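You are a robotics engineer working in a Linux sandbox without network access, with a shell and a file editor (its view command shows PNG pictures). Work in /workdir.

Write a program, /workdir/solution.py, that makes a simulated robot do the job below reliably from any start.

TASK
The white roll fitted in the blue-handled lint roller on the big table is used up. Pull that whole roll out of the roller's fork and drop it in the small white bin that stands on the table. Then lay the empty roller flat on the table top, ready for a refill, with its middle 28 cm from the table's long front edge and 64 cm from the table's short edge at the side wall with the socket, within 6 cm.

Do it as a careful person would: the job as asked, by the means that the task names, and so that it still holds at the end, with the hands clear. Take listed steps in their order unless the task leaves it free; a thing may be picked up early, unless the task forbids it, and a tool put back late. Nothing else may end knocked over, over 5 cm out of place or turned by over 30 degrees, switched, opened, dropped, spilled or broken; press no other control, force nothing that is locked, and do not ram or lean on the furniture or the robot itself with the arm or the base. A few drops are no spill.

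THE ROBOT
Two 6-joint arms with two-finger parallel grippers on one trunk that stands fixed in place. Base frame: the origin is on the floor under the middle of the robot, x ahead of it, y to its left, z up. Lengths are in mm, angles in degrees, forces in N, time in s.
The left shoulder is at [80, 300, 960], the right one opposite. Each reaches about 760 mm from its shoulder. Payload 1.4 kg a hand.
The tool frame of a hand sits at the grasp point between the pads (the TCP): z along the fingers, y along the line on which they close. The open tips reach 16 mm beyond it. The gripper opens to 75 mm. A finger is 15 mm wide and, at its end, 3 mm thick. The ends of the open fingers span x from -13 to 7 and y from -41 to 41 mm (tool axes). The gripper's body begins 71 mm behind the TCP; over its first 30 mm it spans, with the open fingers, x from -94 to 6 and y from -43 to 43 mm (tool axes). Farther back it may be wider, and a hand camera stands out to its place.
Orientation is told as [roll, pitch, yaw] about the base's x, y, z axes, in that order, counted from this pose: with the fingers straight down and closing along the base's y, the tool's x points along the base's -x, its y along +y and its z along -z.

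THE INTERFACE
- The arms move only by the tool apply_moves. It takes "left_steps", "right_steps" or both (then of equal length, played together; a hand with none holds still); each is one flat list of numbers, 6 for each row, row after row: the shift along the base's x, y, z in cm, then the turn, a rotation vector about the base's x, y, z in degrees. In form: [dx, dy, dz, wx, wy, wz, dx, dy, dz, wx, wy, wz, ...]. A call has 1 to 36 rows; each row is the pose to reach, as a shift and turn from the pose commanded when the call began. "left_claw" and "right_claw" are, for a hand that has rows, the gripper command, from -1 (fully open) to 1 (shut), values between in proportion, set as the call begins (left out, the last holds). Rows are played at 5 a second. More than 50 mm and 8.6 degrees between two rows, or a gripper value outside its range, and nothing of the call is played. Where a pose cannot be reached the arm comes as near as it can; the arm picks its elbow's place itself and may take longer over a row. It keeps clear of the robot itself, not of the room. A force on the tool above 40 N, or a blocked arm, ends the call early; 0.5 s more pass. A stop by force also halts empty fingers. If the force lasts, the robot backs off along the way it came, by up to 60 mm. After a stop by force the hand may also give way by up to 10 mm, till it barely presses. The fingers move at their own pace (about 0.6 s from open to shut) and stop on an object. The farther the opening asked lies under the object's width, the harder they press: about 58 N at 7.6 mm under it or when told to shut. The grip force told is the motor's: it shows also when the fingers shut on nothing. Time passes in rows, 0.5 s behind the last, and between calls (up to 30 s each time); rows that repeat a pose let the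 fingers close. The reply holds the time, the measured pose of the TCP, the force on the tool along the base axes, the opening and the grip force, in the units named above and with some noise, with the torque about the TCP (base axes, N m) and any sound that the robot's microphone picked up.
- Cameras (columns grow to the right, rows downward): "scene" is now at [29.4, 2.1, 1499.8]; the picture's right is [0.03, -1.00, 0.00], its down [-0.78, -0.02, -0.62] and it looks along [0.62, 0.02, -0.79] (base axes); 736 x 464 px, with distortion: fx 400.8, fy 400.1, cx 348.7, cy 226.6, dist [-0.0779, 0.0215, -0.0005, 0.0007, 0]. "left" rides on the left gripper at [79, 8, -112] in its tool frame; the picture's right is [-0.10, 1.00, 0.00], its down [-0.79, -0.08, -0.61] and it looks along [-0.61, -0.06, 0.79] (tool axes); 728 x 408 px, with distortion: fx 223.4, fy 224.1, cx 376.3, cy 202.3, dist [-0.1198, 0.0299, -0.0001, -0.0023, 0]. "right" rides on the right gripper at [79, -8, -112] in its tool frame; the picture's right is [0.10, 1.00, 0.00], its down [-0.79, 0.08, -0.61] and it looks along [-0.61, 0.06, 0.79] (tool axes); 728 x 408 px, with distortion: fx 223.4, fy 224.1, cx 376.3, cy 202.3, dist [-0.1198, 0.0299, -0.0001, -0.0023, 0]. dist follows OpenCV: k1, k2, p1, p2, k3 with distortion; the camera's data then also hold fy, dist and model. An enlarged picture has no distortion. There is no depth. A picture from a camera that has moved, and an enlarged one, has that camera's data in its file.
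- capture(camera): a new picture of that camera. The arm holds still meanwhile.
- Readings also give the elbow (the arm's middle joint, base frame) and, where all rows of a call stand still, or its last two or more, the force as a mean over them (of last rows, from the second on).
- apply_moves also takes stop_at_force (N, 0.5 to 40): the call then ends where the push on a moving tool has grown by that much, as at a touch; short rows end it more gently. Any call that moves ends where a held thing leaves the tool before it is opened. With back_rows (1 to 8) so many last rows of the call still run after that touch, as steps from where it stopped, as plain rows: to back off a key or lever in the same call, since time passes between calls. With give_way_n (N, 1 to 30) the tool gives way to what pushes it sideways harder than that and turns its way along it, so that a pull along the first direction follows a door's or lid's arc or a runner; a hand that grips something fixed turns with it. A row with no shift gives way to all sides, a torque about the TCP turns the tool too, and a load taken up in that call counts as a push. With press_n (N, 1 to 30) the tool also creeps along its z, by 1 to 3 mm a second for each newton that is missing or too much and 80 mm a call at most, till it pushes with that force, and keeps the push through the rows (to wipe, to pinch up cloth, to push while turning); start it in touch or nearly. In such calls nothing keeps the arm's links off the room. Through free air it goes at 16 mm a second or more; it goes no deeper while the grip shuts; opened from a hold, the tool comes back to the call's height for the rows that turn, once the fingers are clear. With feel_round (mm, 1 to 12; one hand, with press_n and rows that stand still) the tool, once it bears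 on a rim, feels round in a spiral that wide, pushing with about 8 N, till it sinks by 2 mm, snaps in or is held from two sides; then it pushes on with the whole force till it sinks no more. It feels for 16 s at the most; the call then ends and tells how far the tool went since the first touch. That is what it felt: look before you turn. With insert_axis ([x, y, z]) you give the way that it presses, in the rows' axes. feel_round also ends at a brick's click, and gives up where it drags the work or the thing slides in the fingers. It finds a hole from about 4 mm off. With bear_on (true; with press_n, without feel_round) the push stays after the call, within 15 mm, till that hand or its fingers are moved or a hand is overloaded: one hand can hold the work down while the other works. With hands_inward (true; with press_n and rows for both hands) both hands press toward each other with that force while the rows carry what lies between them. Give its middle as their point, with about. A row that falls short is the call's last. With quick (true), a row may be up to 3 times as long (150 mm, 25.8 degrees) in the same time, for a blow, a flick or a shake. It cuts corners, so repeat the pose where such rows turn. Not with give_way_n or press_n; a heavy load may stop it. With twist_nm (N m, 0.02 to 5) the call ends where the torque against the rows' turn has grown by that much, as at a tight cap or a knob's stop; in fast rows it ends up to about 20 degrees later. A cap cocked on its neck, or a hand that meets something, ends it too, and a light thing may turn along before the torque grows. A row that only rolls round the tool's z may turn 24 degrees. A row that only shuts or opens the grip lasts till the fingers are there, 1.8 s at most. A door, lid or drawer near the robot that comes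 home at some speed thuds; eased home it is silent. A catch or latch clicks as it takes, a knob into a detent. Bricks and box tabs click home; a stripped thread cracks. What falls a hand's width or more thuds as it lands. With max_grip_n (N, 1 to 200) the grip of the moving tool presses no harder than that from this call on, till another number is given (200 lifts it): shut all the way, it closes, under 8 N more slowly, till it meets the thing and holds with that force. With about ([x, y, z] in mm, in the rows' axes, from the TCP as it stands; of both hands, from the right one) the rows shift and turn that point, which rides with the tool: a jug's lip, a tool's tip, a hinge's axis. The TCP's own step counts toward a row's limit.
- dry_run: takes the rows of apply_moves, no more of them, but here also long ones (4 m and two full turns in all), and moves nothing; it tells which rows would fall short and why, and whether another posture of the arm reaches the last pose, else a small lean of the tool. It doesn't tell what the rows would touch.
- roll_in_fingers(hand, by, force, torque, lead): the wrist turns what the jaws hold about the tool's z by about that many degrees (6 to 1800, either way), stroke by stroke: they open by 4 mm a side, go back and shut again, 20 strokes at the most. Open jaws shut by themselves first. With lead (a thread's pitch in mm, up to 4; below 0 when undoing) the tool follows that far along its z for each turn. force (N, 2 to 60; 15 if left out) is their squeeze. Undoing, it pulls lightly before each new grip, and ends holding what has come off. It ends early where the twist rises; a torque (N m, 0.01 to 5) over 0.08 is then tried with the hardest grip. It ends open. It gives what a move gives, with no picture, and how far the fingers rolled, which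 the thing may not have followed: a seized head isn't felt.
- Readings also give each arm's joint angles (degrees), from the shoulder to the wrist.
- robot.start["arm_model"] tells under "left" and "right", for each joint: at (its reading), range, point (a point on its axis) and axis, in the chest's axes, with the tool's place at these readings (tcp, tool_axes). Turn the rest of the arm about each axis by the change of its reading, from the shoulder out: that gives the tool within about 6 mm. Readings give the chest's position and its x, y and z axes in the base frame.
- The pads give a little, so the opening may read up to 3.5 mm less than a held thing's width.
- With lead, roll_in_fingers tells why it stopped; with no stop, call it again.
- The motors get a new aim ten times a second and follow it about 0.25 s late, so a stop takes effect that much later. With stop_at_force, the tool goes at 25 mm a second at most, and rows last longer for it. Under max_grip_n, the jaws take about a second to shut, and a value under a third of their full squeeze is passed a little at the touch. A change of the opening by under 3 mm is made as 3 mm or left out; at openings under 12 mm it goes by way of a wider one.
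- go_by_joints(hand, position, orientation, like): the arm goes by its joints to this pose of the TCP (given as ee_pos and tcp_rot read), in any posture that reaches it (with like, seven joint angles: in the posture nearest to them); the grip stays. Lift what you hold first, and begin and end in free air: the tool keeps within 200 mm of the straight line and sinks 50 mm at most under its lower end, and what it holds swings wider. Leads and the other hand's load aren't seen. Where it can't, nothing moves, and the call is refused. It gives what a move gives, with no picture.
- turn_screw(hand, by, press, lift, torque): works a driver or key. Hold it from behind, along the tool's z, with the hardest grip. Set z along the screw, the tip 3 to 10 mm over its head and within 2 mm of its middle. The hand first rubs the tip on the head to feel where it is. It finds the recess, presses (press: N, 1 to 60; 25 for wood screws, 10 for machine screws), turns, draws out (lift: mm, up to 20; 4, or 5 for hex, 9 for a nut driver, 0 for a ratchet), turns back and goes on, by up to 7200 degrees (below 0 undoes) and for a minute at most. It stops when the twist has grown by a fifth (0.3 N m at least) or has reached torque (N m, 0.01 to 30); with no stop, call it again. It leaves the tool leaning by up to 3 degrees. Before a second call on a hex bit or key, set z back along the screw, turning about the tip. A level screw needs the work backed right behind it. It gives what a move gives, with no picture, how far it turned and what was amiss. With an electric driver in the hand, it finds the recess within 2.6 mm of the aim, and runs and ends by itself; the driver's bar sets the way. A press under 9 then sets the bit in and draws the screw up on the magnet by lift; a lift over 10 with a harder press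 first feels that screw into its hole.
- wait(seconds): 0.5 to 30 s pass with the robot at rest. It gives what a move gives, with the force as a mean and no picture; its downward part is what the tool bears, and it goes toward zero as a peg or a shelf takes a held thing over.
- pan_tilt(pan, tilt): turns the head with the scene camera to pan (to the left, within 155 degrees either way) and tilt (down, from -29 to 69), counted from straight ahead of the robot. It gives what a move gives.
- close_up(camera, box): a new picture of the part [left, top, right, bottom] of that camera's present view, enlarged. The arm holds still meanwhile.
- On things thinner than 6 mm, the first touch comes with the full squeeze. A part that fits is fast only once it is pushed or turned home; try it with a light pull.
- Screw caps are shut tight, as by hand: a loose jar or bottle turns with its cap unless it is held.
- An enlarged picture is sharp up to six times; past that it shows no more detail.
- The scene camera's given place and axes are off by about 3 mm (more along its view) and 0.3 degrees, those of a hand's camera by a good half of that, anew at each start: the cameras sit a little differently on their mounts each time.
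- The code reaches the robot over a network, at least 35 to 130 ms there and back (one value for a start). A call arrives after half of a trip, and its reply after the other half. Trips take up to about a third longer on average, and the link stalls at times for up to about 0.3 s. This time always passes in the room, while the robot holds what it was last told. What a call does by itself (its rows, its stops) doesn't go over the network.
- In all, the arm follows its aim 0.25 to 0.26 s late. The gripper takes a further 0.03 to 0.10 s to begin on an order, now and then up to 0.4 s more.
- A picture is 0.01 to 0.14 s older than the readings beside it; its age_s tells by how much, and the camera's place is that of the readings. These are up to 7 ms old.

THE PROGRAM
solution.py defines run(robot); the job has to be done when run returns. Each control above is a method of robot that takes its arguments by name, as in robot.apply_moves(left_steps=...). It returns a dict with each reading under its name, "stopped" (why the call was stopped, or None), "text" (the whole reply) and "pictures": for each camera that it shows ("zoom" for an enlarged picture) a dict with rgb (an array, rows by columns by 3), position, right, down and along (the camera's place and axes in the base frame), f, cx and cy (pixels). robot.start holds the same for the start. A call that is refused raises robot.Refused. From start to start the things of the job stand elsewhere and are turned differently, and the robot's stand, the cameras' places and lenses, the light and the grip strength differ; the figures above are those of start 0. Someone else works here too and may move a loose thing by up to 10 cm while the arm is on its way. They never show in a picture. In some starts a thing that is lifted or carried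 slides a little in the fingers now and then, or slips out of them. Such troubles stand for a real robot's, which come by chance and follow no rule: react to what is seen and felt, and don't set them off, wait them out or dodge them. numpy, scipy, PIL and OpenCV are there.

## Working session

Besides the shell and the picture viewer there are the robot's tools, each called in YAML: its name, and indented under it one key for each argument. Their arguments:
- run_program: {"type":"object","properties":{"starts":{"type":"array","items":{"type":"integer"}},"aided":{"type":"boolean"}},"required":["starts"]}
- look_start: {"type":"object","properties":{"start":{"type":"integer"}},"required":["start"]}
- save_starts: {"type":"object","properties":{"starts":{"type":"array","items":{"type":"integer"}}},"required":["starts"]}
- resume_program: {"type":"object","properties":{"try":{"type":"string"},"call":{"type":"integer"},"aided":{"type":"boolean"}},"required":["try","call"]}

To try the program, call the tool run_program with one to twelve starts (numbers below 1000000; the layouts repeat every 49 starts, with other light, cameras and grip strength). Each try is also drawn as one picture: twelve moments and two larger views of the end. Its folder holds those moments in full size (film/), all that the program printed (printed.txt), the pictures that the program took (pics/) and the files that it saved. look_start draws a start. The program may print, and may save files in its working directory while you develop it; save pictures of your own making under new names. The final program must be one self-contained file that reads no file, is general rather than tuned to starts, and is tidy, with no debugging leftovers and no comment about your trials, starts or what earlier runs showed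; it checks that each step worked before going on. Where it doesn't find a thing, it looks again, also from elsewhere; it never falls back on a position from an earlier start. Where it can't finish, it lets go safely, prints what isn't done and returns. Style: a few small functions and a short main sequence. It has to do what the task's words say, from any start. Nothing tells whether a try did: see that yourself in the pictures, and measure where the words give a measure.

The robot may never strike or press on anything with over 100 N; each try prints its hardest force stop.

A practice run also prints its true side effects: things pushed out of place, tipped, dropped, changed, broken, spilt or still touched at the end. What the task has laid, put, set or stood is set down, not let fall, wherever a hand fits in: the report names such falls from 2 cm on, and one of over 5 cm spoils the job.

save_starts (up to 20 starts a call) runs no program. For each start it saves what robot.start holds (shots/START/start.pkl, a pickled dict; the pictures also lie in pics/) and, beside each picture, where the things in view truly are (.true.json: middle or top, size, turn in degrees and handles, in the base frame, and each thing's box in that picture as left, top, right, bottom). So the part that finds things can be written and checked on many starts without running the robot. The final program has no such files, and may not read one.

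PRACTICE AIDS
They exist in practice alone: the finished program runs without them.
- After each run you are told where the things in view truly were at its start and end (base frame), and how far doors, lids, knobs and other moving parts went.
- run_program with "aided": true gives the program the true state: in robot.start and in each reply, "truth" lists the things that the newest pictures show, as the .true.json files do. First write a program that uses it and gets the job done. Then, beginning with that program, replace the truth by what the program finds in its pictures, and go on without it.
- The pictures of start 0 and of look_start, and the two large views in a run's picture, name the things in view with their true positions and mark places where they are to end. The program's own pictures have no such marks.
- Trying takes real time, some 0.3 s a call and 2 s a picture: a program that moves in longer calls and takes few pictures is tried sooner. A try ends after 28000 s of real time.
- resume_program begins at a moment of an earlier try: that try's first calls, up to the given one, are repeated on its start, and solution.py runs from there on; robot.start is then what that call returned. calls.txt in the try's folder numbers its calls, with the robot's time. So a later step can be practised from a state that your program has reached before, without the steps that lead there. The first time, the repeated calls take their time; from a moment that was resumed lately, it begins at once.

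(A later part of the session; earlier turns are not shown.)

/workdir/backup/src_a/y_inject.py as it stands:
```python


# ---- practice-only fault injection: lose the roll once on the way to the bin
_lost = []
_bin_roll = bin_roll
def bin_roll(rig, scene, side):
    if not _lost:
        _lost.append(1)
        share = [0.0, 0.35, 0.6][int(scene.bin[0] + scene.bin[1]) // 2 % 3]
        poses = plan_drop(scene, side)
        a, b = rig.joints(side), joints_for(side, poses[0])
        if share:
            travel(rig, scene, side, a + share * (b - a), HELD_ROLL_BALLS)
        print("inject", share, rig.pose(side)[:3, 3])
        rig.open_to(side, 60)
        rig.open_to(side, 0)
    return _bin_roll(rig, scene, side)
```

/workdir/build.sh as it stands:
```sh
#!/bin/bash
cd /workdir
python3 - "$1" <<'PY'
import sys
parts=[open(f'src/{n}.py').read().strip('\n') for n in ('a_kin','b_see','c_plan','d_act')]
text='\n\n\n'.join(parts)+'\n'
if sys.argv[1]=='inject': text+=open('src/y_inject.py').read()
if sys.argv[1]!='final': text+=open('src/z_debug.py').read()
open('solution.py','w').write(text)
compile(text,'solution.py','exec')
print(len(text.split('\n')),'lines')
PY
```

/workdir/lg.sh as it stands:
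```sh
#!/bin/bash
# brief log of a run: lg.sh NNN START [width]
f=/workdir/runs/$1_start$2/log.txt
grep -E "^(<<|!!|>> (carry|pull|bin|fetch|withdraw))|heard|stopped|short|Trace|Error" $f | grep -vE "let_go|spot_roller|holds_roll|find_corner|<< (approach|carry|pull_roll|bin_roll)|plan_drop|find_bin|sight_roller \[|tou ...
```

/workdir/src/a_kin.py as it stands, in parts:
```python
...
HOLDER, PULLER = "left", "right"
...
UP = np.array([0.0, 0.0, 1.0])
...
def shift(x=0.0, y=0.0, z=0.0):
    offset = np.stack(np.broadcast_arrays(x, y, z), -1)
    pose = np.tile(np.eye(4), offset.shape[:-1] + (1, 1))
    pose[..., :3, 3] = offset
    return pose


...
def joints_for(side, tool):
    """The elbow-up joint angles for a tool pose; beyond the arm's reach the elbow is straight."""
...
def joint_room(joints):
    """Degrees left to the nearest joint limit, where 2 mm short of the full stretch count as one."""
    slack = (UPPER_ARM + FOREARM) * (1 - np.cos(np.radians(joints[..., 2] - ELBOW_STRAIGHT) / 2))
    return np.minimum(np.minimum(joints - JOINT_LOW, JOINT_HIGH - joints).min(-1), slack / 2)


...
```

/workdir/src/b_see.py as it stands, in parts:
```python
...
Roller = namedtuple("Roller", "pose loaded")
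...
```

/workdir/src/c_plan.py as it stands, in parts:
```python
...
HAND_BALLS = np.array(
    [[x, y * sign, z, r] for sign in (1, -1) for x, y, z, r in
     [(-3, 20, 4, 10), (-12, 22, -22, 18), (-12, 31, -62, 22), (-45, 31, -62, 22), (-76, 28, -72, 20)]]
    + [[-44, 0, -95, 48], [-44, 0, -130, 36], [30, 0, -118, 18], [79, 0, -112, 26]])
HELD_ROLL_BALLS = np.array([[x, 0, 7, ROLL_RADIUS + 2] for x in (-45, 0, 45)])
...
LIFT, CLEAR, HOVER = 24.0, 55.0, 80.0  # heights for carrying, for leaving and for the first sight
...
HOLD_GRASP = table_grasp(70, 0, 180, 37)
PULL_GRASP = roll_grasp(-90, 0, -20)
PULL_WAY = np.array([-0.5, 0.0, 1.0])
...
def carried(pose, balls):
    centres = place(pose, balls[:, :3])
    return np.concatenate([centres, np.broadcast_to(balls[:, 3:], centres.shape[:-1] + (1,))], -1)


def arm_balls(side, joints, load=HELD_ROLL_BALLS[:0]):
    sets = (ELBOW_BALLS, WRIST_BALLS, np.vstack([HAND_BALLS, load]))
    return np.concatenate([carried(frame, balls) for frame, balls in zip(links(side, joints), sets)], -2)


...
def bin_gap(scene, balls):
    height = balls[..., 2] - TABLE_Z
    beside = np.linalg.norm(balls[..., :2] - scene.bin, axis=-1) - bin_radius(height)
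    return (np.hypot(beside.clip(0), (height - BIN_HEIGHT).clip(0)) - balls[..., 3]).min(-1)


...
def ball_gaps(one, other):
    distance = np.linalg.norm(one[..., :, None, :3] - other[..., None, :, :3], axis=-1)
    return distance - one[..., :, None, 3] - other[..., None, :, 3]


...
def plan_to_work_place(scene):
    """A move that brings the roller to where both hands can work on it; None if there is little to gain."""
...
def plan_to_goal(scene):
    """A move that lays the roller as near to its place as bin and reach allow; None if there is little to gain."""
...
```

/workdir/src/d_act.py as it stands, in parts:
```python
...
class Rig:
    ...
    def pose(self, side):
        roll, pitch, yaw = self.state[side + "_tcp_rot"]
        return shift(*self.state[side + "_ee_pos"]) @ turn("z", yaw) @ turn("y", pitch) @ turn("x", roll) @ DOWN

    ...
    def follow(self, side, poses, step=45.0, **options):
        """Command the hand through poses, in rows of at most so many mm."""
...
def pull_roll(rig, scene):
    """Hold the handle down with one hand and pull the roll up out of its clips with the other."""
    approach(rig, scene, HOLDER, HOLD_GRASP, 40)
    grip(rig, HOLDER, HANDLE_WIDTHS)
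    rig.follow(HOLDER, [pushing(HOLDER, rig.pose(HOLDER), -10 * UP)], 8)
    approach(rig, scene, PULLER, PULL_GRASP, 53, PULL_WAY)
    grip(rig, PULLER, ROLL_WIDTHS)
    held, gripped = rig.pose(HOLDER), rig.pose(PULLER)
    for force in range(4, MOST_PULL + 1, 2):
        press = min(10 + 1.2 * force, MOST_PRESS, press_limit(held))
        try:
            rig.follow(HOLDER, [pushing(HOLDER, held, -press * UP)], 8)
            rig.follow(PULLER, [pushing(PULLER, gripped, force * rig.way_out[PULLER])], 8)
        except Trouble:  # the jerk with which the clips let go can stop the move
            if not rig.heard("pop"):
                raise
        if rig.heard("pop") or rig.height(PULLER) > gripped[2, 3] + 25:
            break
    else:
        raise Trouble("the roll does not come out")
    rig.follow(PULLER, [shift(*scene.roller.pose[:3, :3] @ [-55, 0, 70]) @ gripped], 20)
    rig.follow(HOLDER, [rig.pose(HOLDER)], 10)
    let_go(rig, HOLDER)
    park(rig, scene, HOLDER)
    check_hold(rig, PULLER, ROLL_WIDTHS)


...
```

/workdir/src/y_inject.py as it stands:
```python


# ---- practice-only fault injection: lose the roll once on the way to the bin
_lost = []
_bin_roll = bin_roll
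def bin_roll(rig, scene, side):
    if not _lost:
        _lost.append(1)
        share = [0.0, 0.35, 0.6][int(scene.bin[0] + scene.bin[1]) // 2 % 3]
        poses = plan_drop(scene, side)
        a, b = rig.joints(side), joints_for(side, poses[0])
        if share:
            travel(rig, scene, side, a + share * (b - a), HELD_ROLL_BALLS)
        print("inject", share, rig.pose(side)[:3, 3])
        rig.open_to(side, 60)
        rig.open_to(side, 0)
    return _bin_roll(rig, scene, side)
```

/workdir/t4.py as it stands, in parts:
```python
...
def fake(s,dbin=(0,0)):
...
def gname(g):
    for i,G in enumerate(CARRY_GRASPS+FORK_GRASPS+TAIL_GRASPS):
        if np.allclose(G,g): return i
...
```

```bash
cd /workdir && cat t15.py; python3 t15.py runs/028_start1022; python3 t15.py runs/029_start1022; ./lg.sh 029 1022; grep -n -B6 -A8 "pop" runs/029_start1022/log.txt | cut -c1-220 | head -40
```

```text
import sys,glob,json
exec(''.join(open(f'src/{n}.py').read()+'\n' for n in ('a_kin','b_see')))
def load(p):
    j=json.load(open(p[:-4]+'.json')); d={k:(np.array(v) if isinstance(v,list) else v) for k,v in j.items()}
    d['rgb']=cv2.imread(p)[...,::-1].copy(); return d
for p in sorted(glob.glob(sys.argv[1]+'/pics/*scene.png')):
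    pic=load(p)
    if 'position' not in pic: print(p,list(pic)); continue
    print(p[-13:],find_bin(pic,wood_colour(pic,WORK_CENTRE,200)))
000_scene.png [420. -24.]
005_scene.png [424. -24.]
008_scene.png [426. -24.]
013_scene.png [426. -24.]
029_scene.png [424. -24.]
054_scene.png [424. -24.]
062_scene.png [424. -24.]
088_scene.png None
130_scene.png None
132_scene.png None
143_scene.png [422. -34.]
150_scene.png [422. -34.]
166_scene.png [422. -34.]
189_scene.png [422. -34.]
000_scene.png [420. -24.]
005_scene.png [424. -24.]
011_scene.png [424. -24.]
024_scene.png [424. -24.]
047_scene.png [424. -24.]
055_scene.png [424. -24.]
081_scene.png None
126_scene.png None
137_scene.png [424. -22.]
144_scene.png [424. -22.]
159_scene.png [424. -22.]
183_scene.png [424. -22.]
<< look Scene(rol [383.7 143.5 155.7] loaded True mid [317.1 173.5] bin [424. -24.] goal [491.   66.5] binned False loose None)
<< plan_to_work_place Carry(left grasp [ 70.   0.  16. 180.   0.  -0.] to mid [355. 240.] hd 80 n 13)
>> carry []
<< look Scene(rol [345.6 159.4  79.3] loaded True mid [359.1 231.1] bin [424. -24.] goal [491.   66.5] binned False loose None)
<< plan_to_work_place None
>> pull_roll []
  #96 118.7 r gap 38.2  ['heard: pop']
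>> bin_roll ['right']
  #111 147.1 r gap 53.3  ['heard: thud']
<< look Scene(rol [343.3 158.5  78.8] loaded False mid [357.4 230.1] bin [424. -22.] goal [491.   66.5] binned True loose None)
<< plan_to_goal Carry(left grasp [ 14.  56.  16. 180.   0.  -8.] to mid [491.   74.5] hd -80 n 34)
>> carry []
<< look Scene(rol [478.9 130.  -82.8] loaded False mid [488.1  57.6] bin [424. -22.] goal [491.   66.5] binned True loose None)
<< plan_to_goal None
144-  #90 113.7 r 1 [ 0.5 -0.   6.2  0.4  0.1  0. ] -> [340.  150.  791.6] [ 21.    2.3 -12.9] F [ 5.2  7.  -6.2] gap 38.4  
145-  #91 114.6 l 1 [-3.3  2.7 -3.3  0.9  0.6 -0.1] -> [353.  223.2 774.6] [   1.2  -36.8 -100.4] F [-0.8  0.2 17.4] gap 17.8  
146-  #92 115.5 r 1 [ 0.4 -0.1  6.2  0.4  0.1  0. ] -> [339.9 149.7 791.6] [ 21.    2.4 -12.9] F [  2.    4.8 -10.2] gap 38.4  
147-  #93 116.2 l 1 [-3.3  2.7 -3.3  0.9  0.6 -0.1] -> [353.4 225.  774.2] [   1.2  -36.8 -100.2] F [-2.3 -1.5 23. ] gap 17.8  
148-  #94 117.1 r 1 [ 0.4 -0.1  6.2  0.4  0.1  0. ] -> [340.  149.5 792. ] [ 21.    2.4 -12.9] F [  1.5   3.4 -10.3] gap 38.4  
149-  #95 117.9 l 1 [-3.4  2.7 -3.2  0.9  0.6 -0.2] -> [352.  224.2 773.7] [   1.   -36.8 -100.2] F [-0.4 -1.8 23.7] gap 17.8  
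150:  #96 118.7 r 1 [ 0.3 -0.2  6.2  0.4  0.1  0. ] -> [341.7 149.7 822.1] [ 22.6   3.6 -12.9] F [-0.3  0.  -2.8] gap 38.2  ['heard: pop']
151-  #97 120.2 r 4 [-13.4 -53.9  26.8  -2.8  -1.   -0.3] -> [324.1  97.1 852.3] [ 19.9   3.2 -12.7] F [ 0.6  0.6 -1. ] gap 38.2  
152-  #98 122.0 l 6 [ 33.6 -29.4  37.4  -9.8  -6.1   1.1] -> [353.4 222.2 777.7] [   1.5  -37.5 -100.6] F [-3.   0.1  3.1] gap 17.8  
153->> let_go ['left']
154-  #99 123.8 l 5 [0. 0. 0. 0. 0. 0.] -> [348.  222.5 778.2] [ -0.5 -37.4 -98.9] F [-0.5  1.   4.2] gap 35.5  
155-  #100 125.1 l 3 [-1.3  0.  55.   0.   0.   0. ] -> [348.8 222.6 825.1] [  0.1 -37.3 -99.3] F [ 0.5 -0.1 -2.1] gap 35.8  
156-<< let_go None 0.0s
157-  #101 129.4 l 18 [-26.7 104.9  97.1  11.5  13.9  43.9] -> [321.4 326.2 924.8] [-11.1 -22.8 -50.5] F [-3.2 -2.5 -1.2] gap 35.8  
158-  #102 133.6 l 18 [ -9.7 156.4  13.7  10.6  12.   72.2] -> [313.6 481.5 939.4] [-4.  -8.8 20. ] F [-2.9 -2.1 -0.4] gap 35.8  
```

```bash
cd /workdir && cat > t23.py <<'E'
src=open('t4.py').read().split("if __name__")[0]; exec(src)
np.set_printoptions(precision=0,suppress=True)
for off in ((0,0,0),(-20,0,40),(-40,0,80),(-55,0,70),(-50,0,100),(-45,0,90)):
    P=carried(shift(*off)@PULL_GRASP,np.vstack([HAND_BALLS,HELD_ROLL_BALLS]))
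    print(off,[round(float(ball_gaps(carried(shift(z=h)@HOLD_GRASP,HAND_BALLS),P).min())) for h in (0,20,40,55,80,120,160)])
E
python3 t23.py
```

```text
(0, 0, 0) [22, 33, 36, 38, 38, 49, 70]
(-20, 0, 40) [37, 36, 41, 46, 56, 57, 67]
(-40, 0, 80) [56, 55, 57, 56, 59, 76, 77]
(-55, 0, 70) [70, 71, 71, 71, 76, 92, 93]
(-50, 0, 100) [68, 65, 65, 67, 66, 75, 88]
(-45, 0, 90) [62, 60, 61, 61, 62, 75, 83]
```

```bash
cd /workdir && python3 - <<'E'
p='src/d_act.py'; s=open(p).read()
s=s.replace("rig.follow(PULLER, [shift(*scene.roller.pose[:3, :3] @ [-55, 0, 70]) @ gripped], 20)","rig.follow(PULLER, [shift(*(HOVER + 10) * rig.way_out[PULLER]) @ gripped], 20)")
open(p,'w').write(s)
E
cat > t24.py <<'E'
src=open('t4.py').read().split("if __name__")[0]; exec(src)
def bg(sc,side,T): return bin_gap(sc,arm_balls(side,joints_for(side,T))).min()
def col(sc,side,P,g,way=UP): return np.array([bg(sc,side,P@shift(*h*way)@g) for h in (140,110,80,45,0)])
def jr(side,P,g,way=UP): return np.array([joint_room(joints_for(side,P@shift(*h*way)@g)) for h in (140,110,80)])
for s in (20,21,43,33,46,41,42,29,23):
    sc=fake(s); out='%2d'%s; W=sc.roller.pose
    c=plan_to_work_place(sc)
    W=c.path[-1]; out+=' c1 g%d %s jr %s'%(gname(c.grasp),col(sc,c.side,c.path[0],c.grasp),jr(c.side,c.path[0],c.grasp))
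    out+=' pull %s jr %s'%(col(sc,'right',W,PULL_GRASP,PULL_WAY),jr('right',W,PULL_GRASP,PULL_WAY))
    sc=sc._replace(roller=Roller(W,False)); c=plan_to_goal(sc)
    out+=' c2 g%d %s end %s'%(gname(c.grasp),col(sc,c.side,c.path[0],c.grasp),col(sc,c.side,c.path[-1],c.grasp))
    print(out,flush=True)
E
python3 t24.py
```

```text
20 c1 g0 [91. 74. 55. 40. 35.] jr [15. 21. 27.] pull [125. 100.  78.  63.  63.] jr [41. 47. 52.] c2 g8 [184. 175. 167. 150. 127.] end [77. 61. 39. 19. 20.]
21 c1 g0 [109.  85.  65.  52.  42.] jr [19. 25. 31.] pull [99. 78. 65. 63. 81.] jr [26. 32. 34.] c2 g5 [115.  93.  74.  62.  48.] end [73. 67. 64. 47. 24.]
43 c1 g0 [114.  91.  72.  60.  44.] jr [17. 23. 29.] pull [115.  91.  71.  60.  66.] jr [36. 42. 48.] c2 g9 [106.  99.  91.  78.  68.] end [68. 56. 38. 25. 30.]
33 c1 g0 [121. 102.  88.  79.  54.] jr [24. 30. 36.] pull [91. 70. 59. 61. 85.] jr [25. 28. 29.] c2 g9 [160. 157. 141. 127. 121.] end [84. 63. 44. 35. 40.]
46 c1 g2 [120.  98.  81.  69.  58.] jr [ 9. 16. 22.] pull [147. 127. 113. 105. 109.] jr [40. 44. 44.] c2 g4 [189. 173. 152. 129. 108.] end [61. 52. 51. 45. 29.]
41 c1 g2 [121.  99.  82.  71.  60.] jr [22. 28. 34.] pull [100.  81.  69.  69.  89.] jr [38. 42. 47.] c2 g5 [120.  99.  82.  71.  61.] end [136. 127. 105.  84.  71.]
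42 c1 g0 [117.  95.  78.  66.  69.] jr [25. 32. 38.] pull [74. 59. 52. 60. 76.] jr [21. 23. 23.] c2 g9 [164. 160. 145. 132. 126.] end [103.  87.  72.  64.  69.]
29 c1 g0 [130. 110.  95.  85.  88.] jr [20. 27. 33.] pull [85. 62. 45. 42. 65.] jr [21. 21. 20.] c2 g9 [139. 135. 122. 106.  99.] end [89. 66. 48. 39. 44.]
23 c1 g2 [113. 103.  93.  87.  86.] jr [12. 18. 24.] pull [127. 102.  82.  67.  66.] jr [36. 41. 44.] c2 g4 [148. 133. 117.  90.  62.] end [87. 69. 51. 43. 47.]
```

```bash
cd /workdir && (timeout 550 python3 t10.py 1 150 > /tmp/a.txt & timeout 550 python3 t10.py 2 150 > /tmp/b.txt; wait); cat /tmp/a.txt /tmp/b.txt; ./build.sh dev
```

```text
NOPULL 28 rol 0 [ 72. -46.] rol [556.  27.] -114 bin [ 506. -179.] goal [559.  64.] bin-goal 248 pe -71
bad 1 of 150
NOGOAL 43 bin 2 [-32.  41.] rol [325. 105.] 90 bin [510.  -6.] goal [559.  -8.] bin-goal 49 pe 42
NOPULL 2 rol 0 [85.  1.] rol [578. 101.] 83 bin [ 511. -149.] goal [559.  64.] bin-goal 218 pe -25
NOPULL 37 rol 0 [ 45. -19.] rol [657.  31.] -20 bin [ 542. -250.] goal [559.  -8.] bin-goal 243 pe -176
bad 3 of 150
1077 lines
```

run_program:
  starts: [1009,1022,274,287,278,266,265,288,282,247,248]

```text
start 1009: the program ran to its end; ended at 318 s after 259 calls; force stops 0; side effects: none; picture: runs/031_start1009/film.png
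truly, at the start (base frame, mm): blue lint roller middle [412.0, 273.0, 774.0], turned -129.0 degrees; table bin middle [442.0, 36.0, 820.0], turned 67.0 degrees; clothes care table top [547.0, 371.0, 760.0], turned -45.0 degrees; blue roller drum middle [468.0, 226.0, 779.0], turned to 0.0 degrees (shut 0.0, open 360.0); blue roller's outer sheet middle [679.0, 240.0, 780.0], its own corners [[664.0, 289.0, 807.0], [717.0, 207.0, 807.0], [687.0, 187.0, 802.0], [634.0, 269.0, 802.0]], 48% lying open; wrapped refill drum middle [788.0, 329.0, 779.0], turned to 0.0 degrees (shut 0.0, open 360.0); refill wrapper middle [788.0, 329.0, 780.0], its own corners [[745.0, 351.0, 799.0], [830.0, 302.0, 799.0], [829.0, 301.0, 799.0], [744.0, 350.0, 799.0]], 37% lying open; polo shirt middle [394.0, 719.0, 762.0], its own corners (two of the hem, then the upper outer ends) [[6.0, 684.0, 762.0], [358.0, 331.0, 762.0], [774.0, 558.0, 761.0], [233.0, 1100.0, 761.0]], the middle of its top edge [615.0, 940.0, 762.0], 100% lying open; top care table drawer middle [750.0, -207.0, 618.0], slid to 0.0 (shut 0.0, open 359.0)
truly, at the end (base frame, mm): blue lint roller middle [519.0, 86.0, 768.0], turned -131.0 degrees; blue roller's fitted roll middle [443.0, 47.0, 817.0], turned -84.0 degrees; table bin middle [443.0, 36.0, 820.0], turned 67.0 degrees; clothes care table top [547.0, 371.0, 760.0], turned -45.0 degrees; polo shirt middle [394.0, 719.0, 762.0], its own corners (two of the hem, then the upper outer ends) [[6.0, 684.0, 762.0], [358.0, 331.0, 762.0], [774.0, 558.0, 761.0], [233.0, 1100.0, 761.0]], the middle of its top edge [615.0, 940.0, 762.0], 100% lying open
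truly, parts that move: blue roller drum turns from 0 (shut) to 360 (open) degrees: 0 at the start, -10.8 to 60.6 on the way, 60.6 at the end; wrapped refill drum turns from 0 (shut) to 360 (open) degrees: 0 at the start, 0 to 0 on the way, 0 at the end; top care table drawer slides from 0 (shut) to 359 (open) mm: 0 at the start, 0 to 0 on the way, 0 at the end; fabric spray pump slides from 0 (shut) to 5 (open) mm: -0 at the start, -0 to -0 on the way, -0 at the end
Step broken off: the table's corner, the bin or the roller is not to be seen
Step broken off: the table's corner, the bin or the roller is not to be seen
Step broken off: the table's corner, the bin or the roller is not to be seen
Step broken off: the table's corner, the bin or the roller is not to be seen
Step broken off: the table's corner, the bin or the roller is not to be seen
Step broken off: the table's corner, the bin or the roller is not to be seen
Step broken off: the table's corner, the bin or the roller is not to be seen
Step broken off: the table's corner, the bin or the roller is not to be seen
Step broken off: the table's corner, the bin or the roller is not to be seen
Step broken off: the table's corner, the bin or the roller is not to be seen
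Not done: the empty roller does not lie at its place.

start 1022: the program ran to its end; ended at 198 s after 153 calls; force stops 0; side effects: none; picture: runs/031_start1022/film.png
truly, at the start (base frame, mm): blue lint roller middle [313.0, 165.0, 774.0], turned -115.0 degrees; blue roller's fitted roll middle [380.0, 135.0, 779.0], turned -115.0 degrees; table bin middle [419.0, -32.0, 820.0], turned -42.0 degrees; clothes care table top [512.0, 335.0, 760.0], turned -45.0 degrees; blue roller drum middle [380.0, 135.0, 779.0], turned to 0.0 degrees (shut 0.0, open 360.0); blue roller's outer sheet middle [643.0, 205.0, 780.0], its own corners [[628.0, 254.0, 807.0], [682.0, 171.0, 807.0], [652.0, 152.0, 802.0], [598.0, 234.0, 802.0]], 48% lying open; wrapped refill drum middle [753.0, 293.0, 779.0], turned to 0.0 degrees (shut 0.0, open 360.0); wrapped refill roll middle [753.0, 293.0, 779.0], turned -30.0 degrees; refill wrapper middle [753.0, 293.0, 780.0], its own corners [[710.0, 316.0, 799.0], [794.0, 267.0, 799.0], [793.0, 265.0, 799.0], [709.0, 314.0, 799.0]], 37% lying open; polo shirt middle [358.0, 684.0, 762.0], its own corners (two of the hem, then the upper outer ends) [[-29.0, 649.0, 762.0], [322.0, 295.0, 762.0], [738.0, 522.0, 761.0], [197.0, 1064.0, 761.0]], the middle of its top edge [580.0, 905.0, 762.0], 100% lying open; top care table drawer middle [715.0, -243.0, 618.0], slid to 0.0 (shut 0.0, open 359.0); fabric spray pump middle [813.0, 389.0, 912.0], slid to -0.0 (shut 0.0, open 5.0); fabric spray bottle middle [813.0, 389.0, 830.0], turned -45.0 degrees
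truly, at the end (base frame, mm): blue lint roller middle [484.0, 62.0, 768.0], turned -130.0 degrees; blue roller's fitted roll middle [433.0, -20.0, 820.0], turned -135.0 degrees; table bin middle [420.0, -31.0, 820.0], turned -42.0 degrees; clothes care table top [512.0, 335.0, 760.0], turned -45.0 degrees; polo shirt middle [358.0, 684.0, 762.0], its own corners (two of the hem, then the upper outer ends) [[-29.0, 649.0, 762.0], [322.0, 295.0, 762.0], [738.0, 522.0, 761.0], [197.0, 1064.0, 761.0]], the middle of its top edge [580.0, 905.0, 762.0], 100% lying open
truly, parts that move: blue roller drum turns from 0 (shut) to 360 (open) degrees: 0 at the start, -18.7 to 0 on the way, -4.7 at the end; wrapped refill drum turns from 0 (shut) to 360 (open) degrees: 0 at the start, 0 to 0 on the way, 0 at the end; top care table drawer slides from 0 (shut) to 359 (open) mm: 0 at the start, 0 to 0 on the way, 0 at the end; fabric spray pump slides from 0 (shut) to 5 (open) mm: -0 at the start, -0 to -0 on the way, -0 at the end

start 274: the program ran to its end; ended at 333 s after 274 calls; force stops 0; side effects: none; picture: runs/031_start274/film.png
truly, at the start (base frame, mm): blue lint roller middle [412.0, 273.0, 774.0], turned -129.0 degrees; table bin middle [442.0, 36.0, 820.0], turned 67.0 degrees; clothes care table top [547.0, 371.0, 760.0], turned -45.0 degrees; blue roller drum middle [468.0, 226.0, 779.0], turned to 0.0 degrees (shut 0.0, open 360.0); blue roller's outer sheet middle [679.0, 240.0, 780.0], its own corners [[664.0, 289.0, 807.0], [717.0, 207.0, 807.0], [687.0, 187.0, 802.0], [634.0, 269.0, 802.0]], 48% lying open; wrapped refill drum middle [788.0, 329.0, 779.0], turned to 0.0 degrees (shut 0.0, open 360.0); refill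 wrapper middle [788.0, 329.0, 780.0], its own corners [[745.0, 351.0, 799.0], [830.0, 302.0, 799.0], [829.0, 301.0, 799.0], [744.0, 350.0, 799.0]], 37% lying open; polo shirt middle [394.0, 719.0, 762.0], its own corners (two of the hem, then the upper outer ends) [[6.0, 684.0, 762.0], [358.0, 331.0, 762.0], [774.0, 558.0, 761.0], [233.0, 1100.0, 761.0]], the middle of its top edge [615.0, 940.0, 762.0], 100% lying open; top care table drawer middle [750.0, -207.0, 618.0], slid to 0.0 (shut 0.0, open 359.0)
truly, at the end (base frame, mm): blue lint roller middle [522.0, 89.0, 768.0], turned -131.0 degrees; blue roller's fitted roll middle [436.0, 45.0, 817.0], turned -66.0 degrees; table bin middle [443.0, 36.0, 820.0], turned 67.0 degrees; clothes care table top [547.0, 371.0, 760.0], turned -45.0 degrees; polo shirt middle [394.0, 719.0, 762.0], its own corners (two of the hem, then the upper outer ends) [[6.0, 684.0, 762.0], [358.0, 331.0, 762.0], [774.0, 558.0, 761.0], [233.0, 1100.0, 761.0]], the middle of its top edge [615.0, 940.0, 762.0], 100% lying open
truly, parts that move: blue roller drum turns from 0 (shut) to 360 (open) degrees: 0 at the start, -2.8 to 38.1 on the way, 38.1 at the end; wrapped refill drum turns from 0 (shut) to 360 (open) degrees: 0 at the start, 0 to 0 on the way, 0 at the end; top care table drawer slides from 0 (shut) to 359 (open) mm: 0 at the start, 0 to 0 on the way, 0 at the end; fabric spray pump slides from 0 (shut) to 5 (open) mm: -0 at the start, -0 to -0 on the way, -0 at the end
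Step broken off: stopped in row 7 (left hand): the held thing left the tool; the commanded pose is now the measured one
Step broken off: the table's corner, the bin or the roller is not to be seen
Step broken off: the table's corner, the bin or the roller is not to be seen
Step broken off: the table's corner, the bin or the roller is not to be seen
Step broken off: the table's corner, the bin or the roller is not to be seen
Step broken off: the table's corner, the bin or the roller is not to be seen
Step broken off: the table's corner, the bin or the roller is not to be seen
Step broken off: the table's corner, the bin or the roller is not to be seen
Step broken off: the table's corner, the bin or the roller is not to be seen
Step broken off: the table's corner, the bin or the roller is not to be seen
Not done: the empty roller does not lie at its place.

start 287: the program ran to its end; ended at 206 s after 154 calls; force stops 0; side effects: none; picture: runs/031_start287/film.png
truly, at the start (base frame, mm): blue lint roller middle [313.0, 165.0, 774.0], turned -115.0 degrees; blue roller's fitted roll middle [380.0, 135.0, 779.0], turned -115.0 degrees; table bin middle [419.0, -32.0, 820.0], turned -42.0 degrees; clothes care table top [512.0, 335.0, 760.0], turned -45.0 degrees; blue roller drum middle [380.0, 135.0, 779.0], turned to 0.0 degrees (shut 0.0, open 360.0); blue roller's outer sheet middle [643.0, 205.0, 780.0], its own corners [[628.0, 254.0, 807.0], [682.0, 171.0, 807.0], [652.0, 152.0, 802.0], [598.0, 234.0, 802.0]], 48% lying open; wrapped refill roll middle [753.0, 293.0, 779.0], turned -30.0 degrees; wrapped refill drum middle [753.0, 293.0, 779.0], turned to 0.0 degrees (shut 0.0, open 360.0); refill wrapper middle [753.0, 293.0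, 780.0], its own corners [[710.0, 316.0, 799.0], [794.0, 267.0, 799.0], [793.0, 265.0, 799.0], [709.0, 314.0, 799.0]], 37% lying open; polo shirt middle [358.0, 684.0, 762.0], its own corners (two of the hem, then the upper outer ends) [[-29.0, 649.0, 762.0], [322.0, 295.0, 762.0], [738.0, 522.0, 761.0], [197.0, 1064.0, 761.0]], the middle of its top edge [580.0, 905.0, 762.0], 100% lying open; top care table drawer middle [715.0, -243.0, 618.0], slid to 0.0 (shut 0.0, open 359.0); fabric spray pump middle [813.0, 389.0, 912.0], slid to -0.0 (shut 0.0, open 5.0); fabric spray bottle middle [813.0, 389.0, 830.0], turned -45.0 degrees
truly, at the end (base frame, mm): blue lint roller middle [490.0, 43.0, 768.0], turned 22.0 degrees; blue roller's fitted roll middle [433.0, -24.0, 818.0], turned -138.0 degrees; table bin middle [420.0, -31.0, 820.0], turned -42.0 degrees; clothes care table top [512.0, 335.0, 760.0], turned -45.0 degrees; polo shirt middle [358.0, 684.0, 762.0], its own corners (two of the hem, then the upper outer ends) [[-29.0, 649.0, 762.0], [322.0, 295.0, 762.0], [738.0, 522.0, 761.0], [197.0, 1064.0, 761.0]], the middle of its top edge [580.0, 905.0, 762.0], 100% lying open
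truly, parts that move: blue roller drum turns from 0 (shut) to 360 (open) degrees: 0 at the start, -10.4 to 12.4 on the way, 12.4 at the end; wrapped refill drum turns from 0 (shut) to 360 (open) degrees: 0 at the start, 0 to 0 on the way, 0 at the end; top care table drawer slides from 0 (shut) to 359 (open) mm: 0 at the start, 0 to 0 on the way, 0 at the end; fabric spray pump slides from 0 (shut) to 5 (open) mm: -0 at the start, -0 to -0 on the way, -0 at the end

start 278: the program ran to its end; ended at 204 s after 157 calls; force stops 0; side effects: none; picture: runs/031_start278/film.png
truly, at the start (base frame, mm): blue lint roller middle [303.0, 51.0, 774.0], turned -53.0 degrees; blue roller's fitted roll middle [362.0, 95.0, 779.0], turned -53.0 degrees; table bin middle [499.0, -34.0, 820.0], turned 147.0 degrees; clothes care table top [547.0, 300.0, 760.0], turned -45.0 degrees; blue roller drum middle [362.0, 95.0, 779.0], turned to 0.0 degrees (shut 0.0, open 360.0); blue roller's outer sheet middle [679.0, 170.0, 780.0], its own corners [[664.0, 218.0, 807.0], [717.0, 136.0, 807.0], [687.0, 116.0, 802.0], [634.0, 199.0, 802.0]], 48% lying open; polo shirt middle [394.0, 649.0, 762.0], its own corners (two of the hem, then the upper outer ends) [[6.0, 613.0, 762.0], [358.0, 260.0, 762.0], [774.0, 487.0, 761.0], [233.0, 1029.0, 761.0]], the middle of its top edge [615.0, 870.0, 762.0], 100% lying open; wrapped refill drum middle [788.0, 258.0, 779.0], turned to 0.0 degrees (shut 0.0, open 360.0); refill wrapper middle [788.0, 258.0, 780.0], its own corners [[745.0, 281.0, 799.0], [830.0, 232.0, 799.0], [829.0, 230.0, 799.0], [744.0, 279.0, 799.0]], 37% lying open; top care table drawer middle [750.0, -278.0, 618.0], slid to 0.0 (shut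 0.0, open 359.0)
truly, at the end (base frame, mm): blue lint roller middle [519.0, 46.0, 768.0], turned 62.0 degrees; blue roller's fitted roll middle [514.0, -27.0, 819.0], turned -176.0 degrees; table bin middle [500.0, -33.0, 820.0], turned 147.0 degrees; clothes care table top [547.0, 300.0, 760.0], turned -45.0 degrees; polo shirt middle [394.0, 649.0, 762.0], its own corners (two of the hem, then the upper outer ends) [[6.0, 613.0, 762.0], [358.0, 260.0, 762.0], [774.0, 487.0, 761.0], [233.0, 1029.0, 761.0]], the middle of its top edge [615.0, 870.0, 762.0], 100% lying open
truly, parts that move: blue roller drum turns from 0 (shut) to 360 (open) degrees: 0 at the start, -46.3 to 1.2 on the way, -46.3 at the end; wrapped refill drum turns from 0 (shut) to 360 (open) degrees: 0 at the start, 0 to 0 on the way, 0 at the end; top care table drawer slides from 0 (shut) to 359 (open) mm: 0 at the start, 0 to 0 on the way, 0 at the end; fabric spray pump slides from 0 (shut) to 5 (open) mm: -0 at the start, -0 to -0 on the way, -0 at the end

start 266: the program ran to its end; ended at 207 s after 165 calls; force stops 0; side effects: none; picture: runs/031_start266/film.png
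truly, at the start (base frame, mm): blue lint roller middle [340.0, 75.0, 774.0], turned -121.0 degrees; table bin middle [539.0, -3.0, 820.0], turned -156.0 degrees; clothes care table top [547.0, 300.0, 760.0], turned -45.0 degrees; blue roller drum middle [403.0, 37.0, 779.0], turned to 0.0 degrees (shut 0.0, open 360.0); blue roller's outer sheet middle [679.0, 170.0, 780.0], its own corners [[664.0, 218.0, 807.0], [717.0, 136.0, 807.0], [687.0, 116.0, 802.0], [634.0, 199.0, 802.0]], 48% lying open; polo shirt middle [394.0, 649.0, 762.0], its own corners (two of the hem, then the upper outer ends) [[6.0, 613.0, 762.0], [358.0, 260.0, 762.0], [774.0, 487.0, 761.0], [233.0, 1029.0, 761.0]], the middle of its top edge [615.0, 870.0, 762.0], 100% lying open; wrapped refill drum middle [788.0, 258.0, 779.0], turned to 0.0 degrees (shut 0.0, open 360.0); refill wrapper middle [788.0, 258.0, 780.0], its own corners [[745.0, 281.0, 799.0], [830.0, 232.0, 799.0], [829.0, 230.0, 799.0], [744.0, 279.0, 799.0]], 37% lying open; top care table drawer middle [750.0, -278.0, 618.0], slid to 0.0 (shut 0.0, open 359.0)
truly, at the end (base frame, mm): blue lint roller middle [498.0, 40.0, 768.0], turned -29.0 degrees; blue roller's fitted roll middle [560.0, -1.0, 819.0], turned -143.0 degrees; table bin middle [543.0, -5.0, 820.0], turned -155.0 degrees; clothes care table top [547.0, 300.0, 760.0], turned -45.0 degrees; polo shirt middle [394.0, 649.0, 762.0], its own corners (two of the hem, then the upper outer ends) [[6.0, 613.0, 762.0], [358.0, 260.0, 762.0], [774.0, 487.0, 761.0], [233.0, 1029.0, 761.0]], the middle of its top edge [615.0, 870.0, 762.0], 100% lying open
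truly, parts that move: blue roller drum turns from 0 (shut) to 360 (open) degrees: 0 at the start, -3.3 to 23.7 on the way, 21.9 at the end; wrapped refill drum turns from 0 (shut) to 360 (open) degrees: 0 at the start, 0 to 0 on the way, 0 at the end; top care table drawer slides from 0 (shut) to 359 (open) mm: 0 at the start, 0 to 0 on the way, 0 at the end; fabric spray pump slides from 0 (shut) to 5 (open) mm: -0 at the start, -0 to -0 on the way, -0 at the end

start 265: the program ran to its end; ended at 198 s after 163 calls; force stops 0; side effects: none; picture: runs/031_start265/film.png
truly, at the start (base frame, mm): blue lint roller middle [439.0, 115.0, 774.0], turned 164.0 degrees; blue roller's fitted roll middle [419.0, 44.0, 779.0], turned 164.0 degrees; table bin middle [549.0, -28.0, 820.0], turned -131.0 degrees; clothes care table top [547.0, 300.0, 760.0], turned -45.0 degrees; blue roller drum middle [419.0, 44.0, 779.0], turned to 0.0 degrees (shut 0.0, open 360.0); blue roller's outer sheet middle [679.0, 170.0, 780.0], its own corners [[664.0, 218.0, 807.0], [717.0, 136.0, 807.0], [687.0, 116.0, 802.0], [634.0, 199.0, 802.0]], 48% lying open; polo shirt middle [394.0, 649.0, 762.0], its own corners (two of the hem, then the upper outer ends) [[6.0, 613.0, 762.0], [358.0, 260.0, 762.0], [774.0, 487.0, 761.0], [233.0, 1029.0, 761.0]], the middle of its top edge [615.0, 870.0, 762.0], 100% lying open; wrapped refill drum middle [788.0, 258.0, 779.0], turned to 0.0 degrees (shut 0.0, open 360.0); refill wrapper middle [788.0, 258.0, 780.0], its own corners [[745.0, 281.0, 799.0], [830.0, 232.0, 799.0], [829.0, 230.0, 799.0], [744.0, 279.0, 799.0]], 37% lying open; top care table drawer middle [750.0, -278.0, 618.0], slid to 0.0 (shut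 0.0, open 359.0)
truly, at the end (base frame, mm): blue lint roller middle [507.0, 36.0, 768.0], turned -40.0 degrees; blue roller's fitted roll middle [565.0, -22.0, 819.0], turned -169.0 degrees; table bin middle [550.0, -27.0, 820.0], turned -131.0 degrees; clothes care table top [547.0, 300.0, 760.0], turned -45.0 degrees; polo shirt middle [394.0, 649.0, 762.0], its own corners (two of the hem, then the upper outer ends) [[6.0, 613.0, 762.0], [358.0, 260.0, 762.0], [774.0, 487.0, 761.0], [233.0, 1029.0, 761.0]], the middle of its top edge [615.0, 870.0, 762.0], 100% lying open
truly, parts that move: blue roller drum turns from 0 (shut) to 360 (open) degrees: 0 at the start, -103.2 to 0 on the way, -103.2 at the end; wrapped refill drum turns from 0 (shut) to 360 (open) degrees: 0 at the start, 0 to 0 on the way, 0 at the end; top care table drawer slides from 0 (shut) to 359 (open) mm: 0 at the start, 0 to 0 on the way, 0 at the end; fabric spray pump slides from 0 (shut) to 5 (open) mm: -0 at the start, -0 to -0 on the way, -0 at the end

start 288: the program ran to its end; ended at 213 s after 165 calls; force stops 0; side effects: none; picture: runs/031_start288/film.png
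truly, at the start (base frame, mm): blue lint roller middle [359.0, 80.0, 774.0], turned -136.0 degrees; table bin middle [542.0, -47.0, 820.0], turned -67.0 degrees; clothes care table top [583.0, 264.0, 760.0], turned -45.0 degrees; blue roller drum middle [410.0, 27.0, 779.0], turned to 0.0 degrees (shut 0.0, open 360.0); polo shirt middle [429.0, 613.0, 762.0], its own corners (two of the hem, then the upper outer ends) [[42.0, 578.0, 762.0], [393.0, 225.0, 762.0], [809.0, 452.0, 761.0], [268.0, 993.0, 761.0]], the middle of its top edge [650.0, 834.0, 762.0], 100% lying open; blue roller's outer sheet middle [714.0, 134.0, 780.0], its own corners [[699.0, 183.0, 807.0], [752.0, 101.0, 807.0], [722.0, 81.0, 802.0], [669.0, 163.0, 802.0]], 48% lying open; wrapped refill drum middle [824.0, 223.0, 779.0], turned to 0.0 degrees (shut 0.0, open 360.0); refill wrapper middle [824.0, 223.0, 780.0], its own corners [[780.0, 245.0, 799.0], [865.0, 196.0, 799.0], [864.0, 195.0, 799.0], [779.0, 244.0, 799.0]], 37% lying open
truly, at the end (base frame, mm): blue lint roller middle [547.0, 11.0, 768.0], turned -83.0 degrees; blue roller's fitted roll middle [550.0, -42.0, 817.0], turned -159.0 degrees; table bin middle [541.0, -51.0, 820.0], turned -70.0 degrees; clothes care table top [583.0, 264.0, 760.0], turned -45.0 degrees; polo shirt middle [429.0, 613.0, 762.0], its own corners (two of the hem, then the upper outer ends) [[42.0, 578.0, 762.0], [393.0, 225.0, 762.0], [809.0, 452.0, 761.0], [268.0, 993.0, 761.0]], the middle of its top edge [650.0, 834.0, 762.0], 100% lying open
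truly, parts that move: blue roller drum turns from 0 (shut) to 360 (open) degrees: 0 at the start, -16.3 to 0 on the way, -6.3 at the end; wrapped refill drum turns from 0 (shut) to 360 (open) degrees: 0 at the start, 0 to 0 on the way, 0 at the end; fabric spray pump slides from 0 (shut) to 5 (open) mm: -0 at the start, -0 to -0 on the way, -0 at the end

start 282: the program ran to its end; ended at 201 s after 164 calls; force stops 0; side effects: none; picture: runs/031_start282/film.png
truly, at the start (base frame, mm): blue lint roller middle [611.0, 50.0, 774.0], turned 81.0 degrees; table bin middle [542.0, -250.0, 820.0], turned -71.0 degrees; clothes care table top [583.0, 264.0, 760.0], turned -45.0 degrees; blue roller drum middle [539.0, 61.0, 779.0], turned to 0.0 degrees (shut 0.0, open 360.0); polo shirt middle [429.0, 613.0, 762.0], its own corners (two of the hem, then the upper outer ends) [[42.0, 578.0, 762.0], [393.0, 225.0, 762.0], [809.0, 452.0, 761.0], [268.0, 993.0, 761.0]], the middle of its top edge [650.0, 834.0, 762.0], 100% lying open; blue roller's outer sheet middle [714.0, 134.0, 780.0], its own corners [[699.0, 183.0, 807.0], [752.0, 101.0, 807.0], [722.0, 81.0, 802.0], [669.0, 163.0, 802.0]], 48% lying open; wrapped refill drum middle [824.0, 223.0, 779.0], turned to 0.0 degrees (shut 0.0, open 360.0); refill wrapper middle [824.0, 223.0, 780.0], its own corners [[780.0, 245.0, 799.0], [865.0, 196.0, 799.0], [864.0, 195.0, 799.0], [779.0, 244.0, 799.0]], 37% lying open
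truly, at the end (base frame, mm): blue lint roller middle [566.0, -11.0, 768.0], turned -129.0 degrees; blue roller's fitted roll middle [556.0, -250.0, 818.0], turned 175.0 degrees; table bin middle [543.0, -250.0, 820.0], turned -71.0 degrees; clothes care table top [583.0, 264.0, 760.0], turned -45.0 degrees; polo shirt middle [429.0, 613.0, 762.0], its own corners (two of the hem, then the upper outer ends) [[42.0, 578.0, 762.0], [393.0, 225.0, 762.0], [809.0, 452.0, 761.0], [268.0, 993.0, 761.0]], the middle of its top edge [650.0, 834.0, 762.0], 100% lying open; dusting cloth middle [4.0, 680.0, 763.0], its own corners [[-110.0, 671.0, 763.0], [9.0, 569.0, 764.0], [113.0, 686.0, 763.0], [-6.0, 789.0, 764.0]], 100% lying open; blue roller drum middle [556.0, -250.0, 818.0], turned to -14.6 degrees (shut 0.0, open 360.0)
truly, parts that move: blue roller drum turns from 0 (shut) to 360 (open) degrees: 0 at the start, -14.6 to 2.1 on the way, -14.6 at the end; wrapped refill drum turns from 0 (shut) to 360 (open) degrees: 0 at the start, 0 to 0 on the way, 0 at the end; fabric spray pump slides from 0 (shut) to 5 (open) mm: -0 at the start, -0 to -0 on the way, -0 at the end; top care table drawer slides from 0 (shut) to 359 (open) mm: 0 at the start, 0 to 0 on the way, 0 at the end

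start 247: the program ran to its end; ended at 215 s after 167 calls; force stops 0; side effects: none; picture: runs/031_start247/film.png
truly, at the start (base frame, mm): blue lint roller middle [493.0, 100.0, 774.0], turned 154.0 degrees; table bin middle [511.0, -149.0, 820.0], turned -103.0 degrees; clothes care table top [583.0, 335.0, 760.0], turned -45.0 degrees; blue roller drum middle [461.0, 34.0, 779.0], turned to 0.0 degrees (shut 0.0, open 360.0); blue roller's outer sheet middle [714.0, 205.0, 780.0], its own corners [[699.0, 254.0, 807.0], [752.0, 171.0, 807.0], [722.0, 152.0, 802.0], [669.0, 234.0, 802.0]], 48% lying open; polo shirt middle [429.0, 684.0, 762.0], its own corners (two of the hem, then the upper outer ends) [[42.0, 649.0, 762.0], [393.0, 295.0, 762.0], [809.0, 522.0, 761.0], [268.0, 1064.0, 761.0]], the middle of its top edge [650.0, 905.0, 762.0], 100% lying open; wrapped refill drum middle [824.0, 293.0, 779.0], turned to 0.0 degrees (shut 0.0, open 360.0); refill wrapper middle [824.0, 293.0, 780.0], its own corners [[780.0, 316.0, 799.0], [865.0, 267.0, 799.0], [864.0, 265.0, 799.0], [779.0, 314.0, 799.0]], 37% lying open
truly, at the end (base frame, mm): blue lint roller middle [555.0, 67.0, 768.0], turned -168.0 degrees; blue roller's fitted roll middle [527.0, -143.0, 819.0], turned -155.0 degrees; table bin middle [512.0, -149.0, 820.0], turned -103.0 degrees; clothes care table top [583.0, 335.0, 760.0], turned -45.0 degrees; polo shirt middle [429.0, 684.0, 762.0], its own corners (two of the hem, then the upper outer ends) [[42.0, 649.0, 762.0], [393.0, 295.0, 762.0], [809.0, 522.0, 761.0], [268.0, 1064.0, 761.0]], the middle of its top edge [650.0, 905.0, 762.0], 100% lying open
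truly, parts that move: blue roller drum turns from 0 (shut) to 360 (open) degrees: 0 at the start, 0 to 91.6 on the way, 63.4 at the end; wrapped refill drum turns from 0 (shut) to 360 (open) degrees: 0 at the start, 0 to 0 on the way, 0 at the end; top care table drawer slides from 0 (shut) to 359 (open) mm: 0 at the start, 0 to 0 on the way, 0 at the end

start 248: the program ran to its end; ended at 198 s after 155 calls; force stops 0; side effects: none; picture: runs/031_start248/film.png
truly, at the start (base frame, mm): blue lint roller middle [348.0, 123.0, 774.0], turned 115.0 degrees; blue roller's fitted roll middle [281.0, 91.0, 779.0], turned 115.0 degrees; table bin middle [551.0, -153.0, 820.0], turned 100.0 degrees; clothes care table top [512.0, 335.0, 760.0], turned -45.0 degrees; blue roller drum middle [281.0, 91.0, 779.0], turned to 0.0 degrees (shut 0.0, open 360.0); blue roller's outer sheet middle [643.0, 205.0, 780.0], its own corners [[628.0, 254.0, 807.0], [682.0, 171.0, 807.0], [652.0, 152.0, 802.0], [598.0, 234.0, 802.0]], 48% lying open; wrapped refill roll middle [753.0, 293.0, 779.0], turned -30.0 degrees; wrapped refill drum middle [753.0, 293.0, 779.0], turned to 0.0 degrees (shut 0.0, open 360.0); refill wrapper middle [753.0, 293.0, 780.0], its own corners [[710.0, 316.0, 799.0], [794.0, 267.0, 799.0], [793.0, 265.0, 799.0], [709.0, 314.0, 799.0]], 37% lying open; polo shirt middle [358.0, 684.0, 762.0], its own corners (two of the hem, then the upper outer ends) [[-29.0, 649.0, 762.0], [322.0, 295.0, 762.0], [738.0, 522.0, 761.0], [197.0, 1064.0, 761.0]], the middle of its top edge [580.0, 905.0, 762.0], 100% lying open; top care table drawer middle [715.0, -243.0, 618.0], slid to 0.0 (shut 0.0, open 359.0); fabric spray pump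 middle [813.0, 389.0, 912.0], slid to -0.0 (shut 0.0, open 5.0); fabric spray bottle middle [813.0, 389.0, 830.0], turned -45.0 degrees
truly, at the end (base frame, mm): blue lint roller middle [483.0, 64.0, 768.0], turned 150.0 degrees; blue roller's fitted roll middle [565.0, -155.0, 817.0], turned -173.0 degrees; table bin middle [553.0, -153.0, 820.0], turned 100.0 degrees; clothes care table top [512.0, 335.0, 760.0], turned -45.0 degrees; polo shirt middle [358.0, 684.0, 762.0], its own corners (two of the hem, then the upper outer ends) [[-29.0, 649.0, 762.0], [322.0, 295.0, 762.0], [738.0, 522.0, 761.0], [197.0, 1064.0, 761.0]], the middle of its top edge [580.0, 905.0, 762.0], 100% lying open
truly, parts that move: blue roller drum turns from 0 (shut) to 360 (open) degrees: 0 at the start, -0.1 to 0.9 on the way, 0.9 at the end; wrapped refill drum turns from 0 (shut) to 360 (open) degrees: 0 at the start, 0 to 0 on the way, 0 at the end; top care table drawer slides from 0 (shut) to 359 (open) mm: 0 at the start, 0 to 0 on the way, 0 at the end; fabric spray pump slides from 0 (shut) to 5 (open) mm: -0 at the start, -0 to -0 on the way, -0 at the end
```

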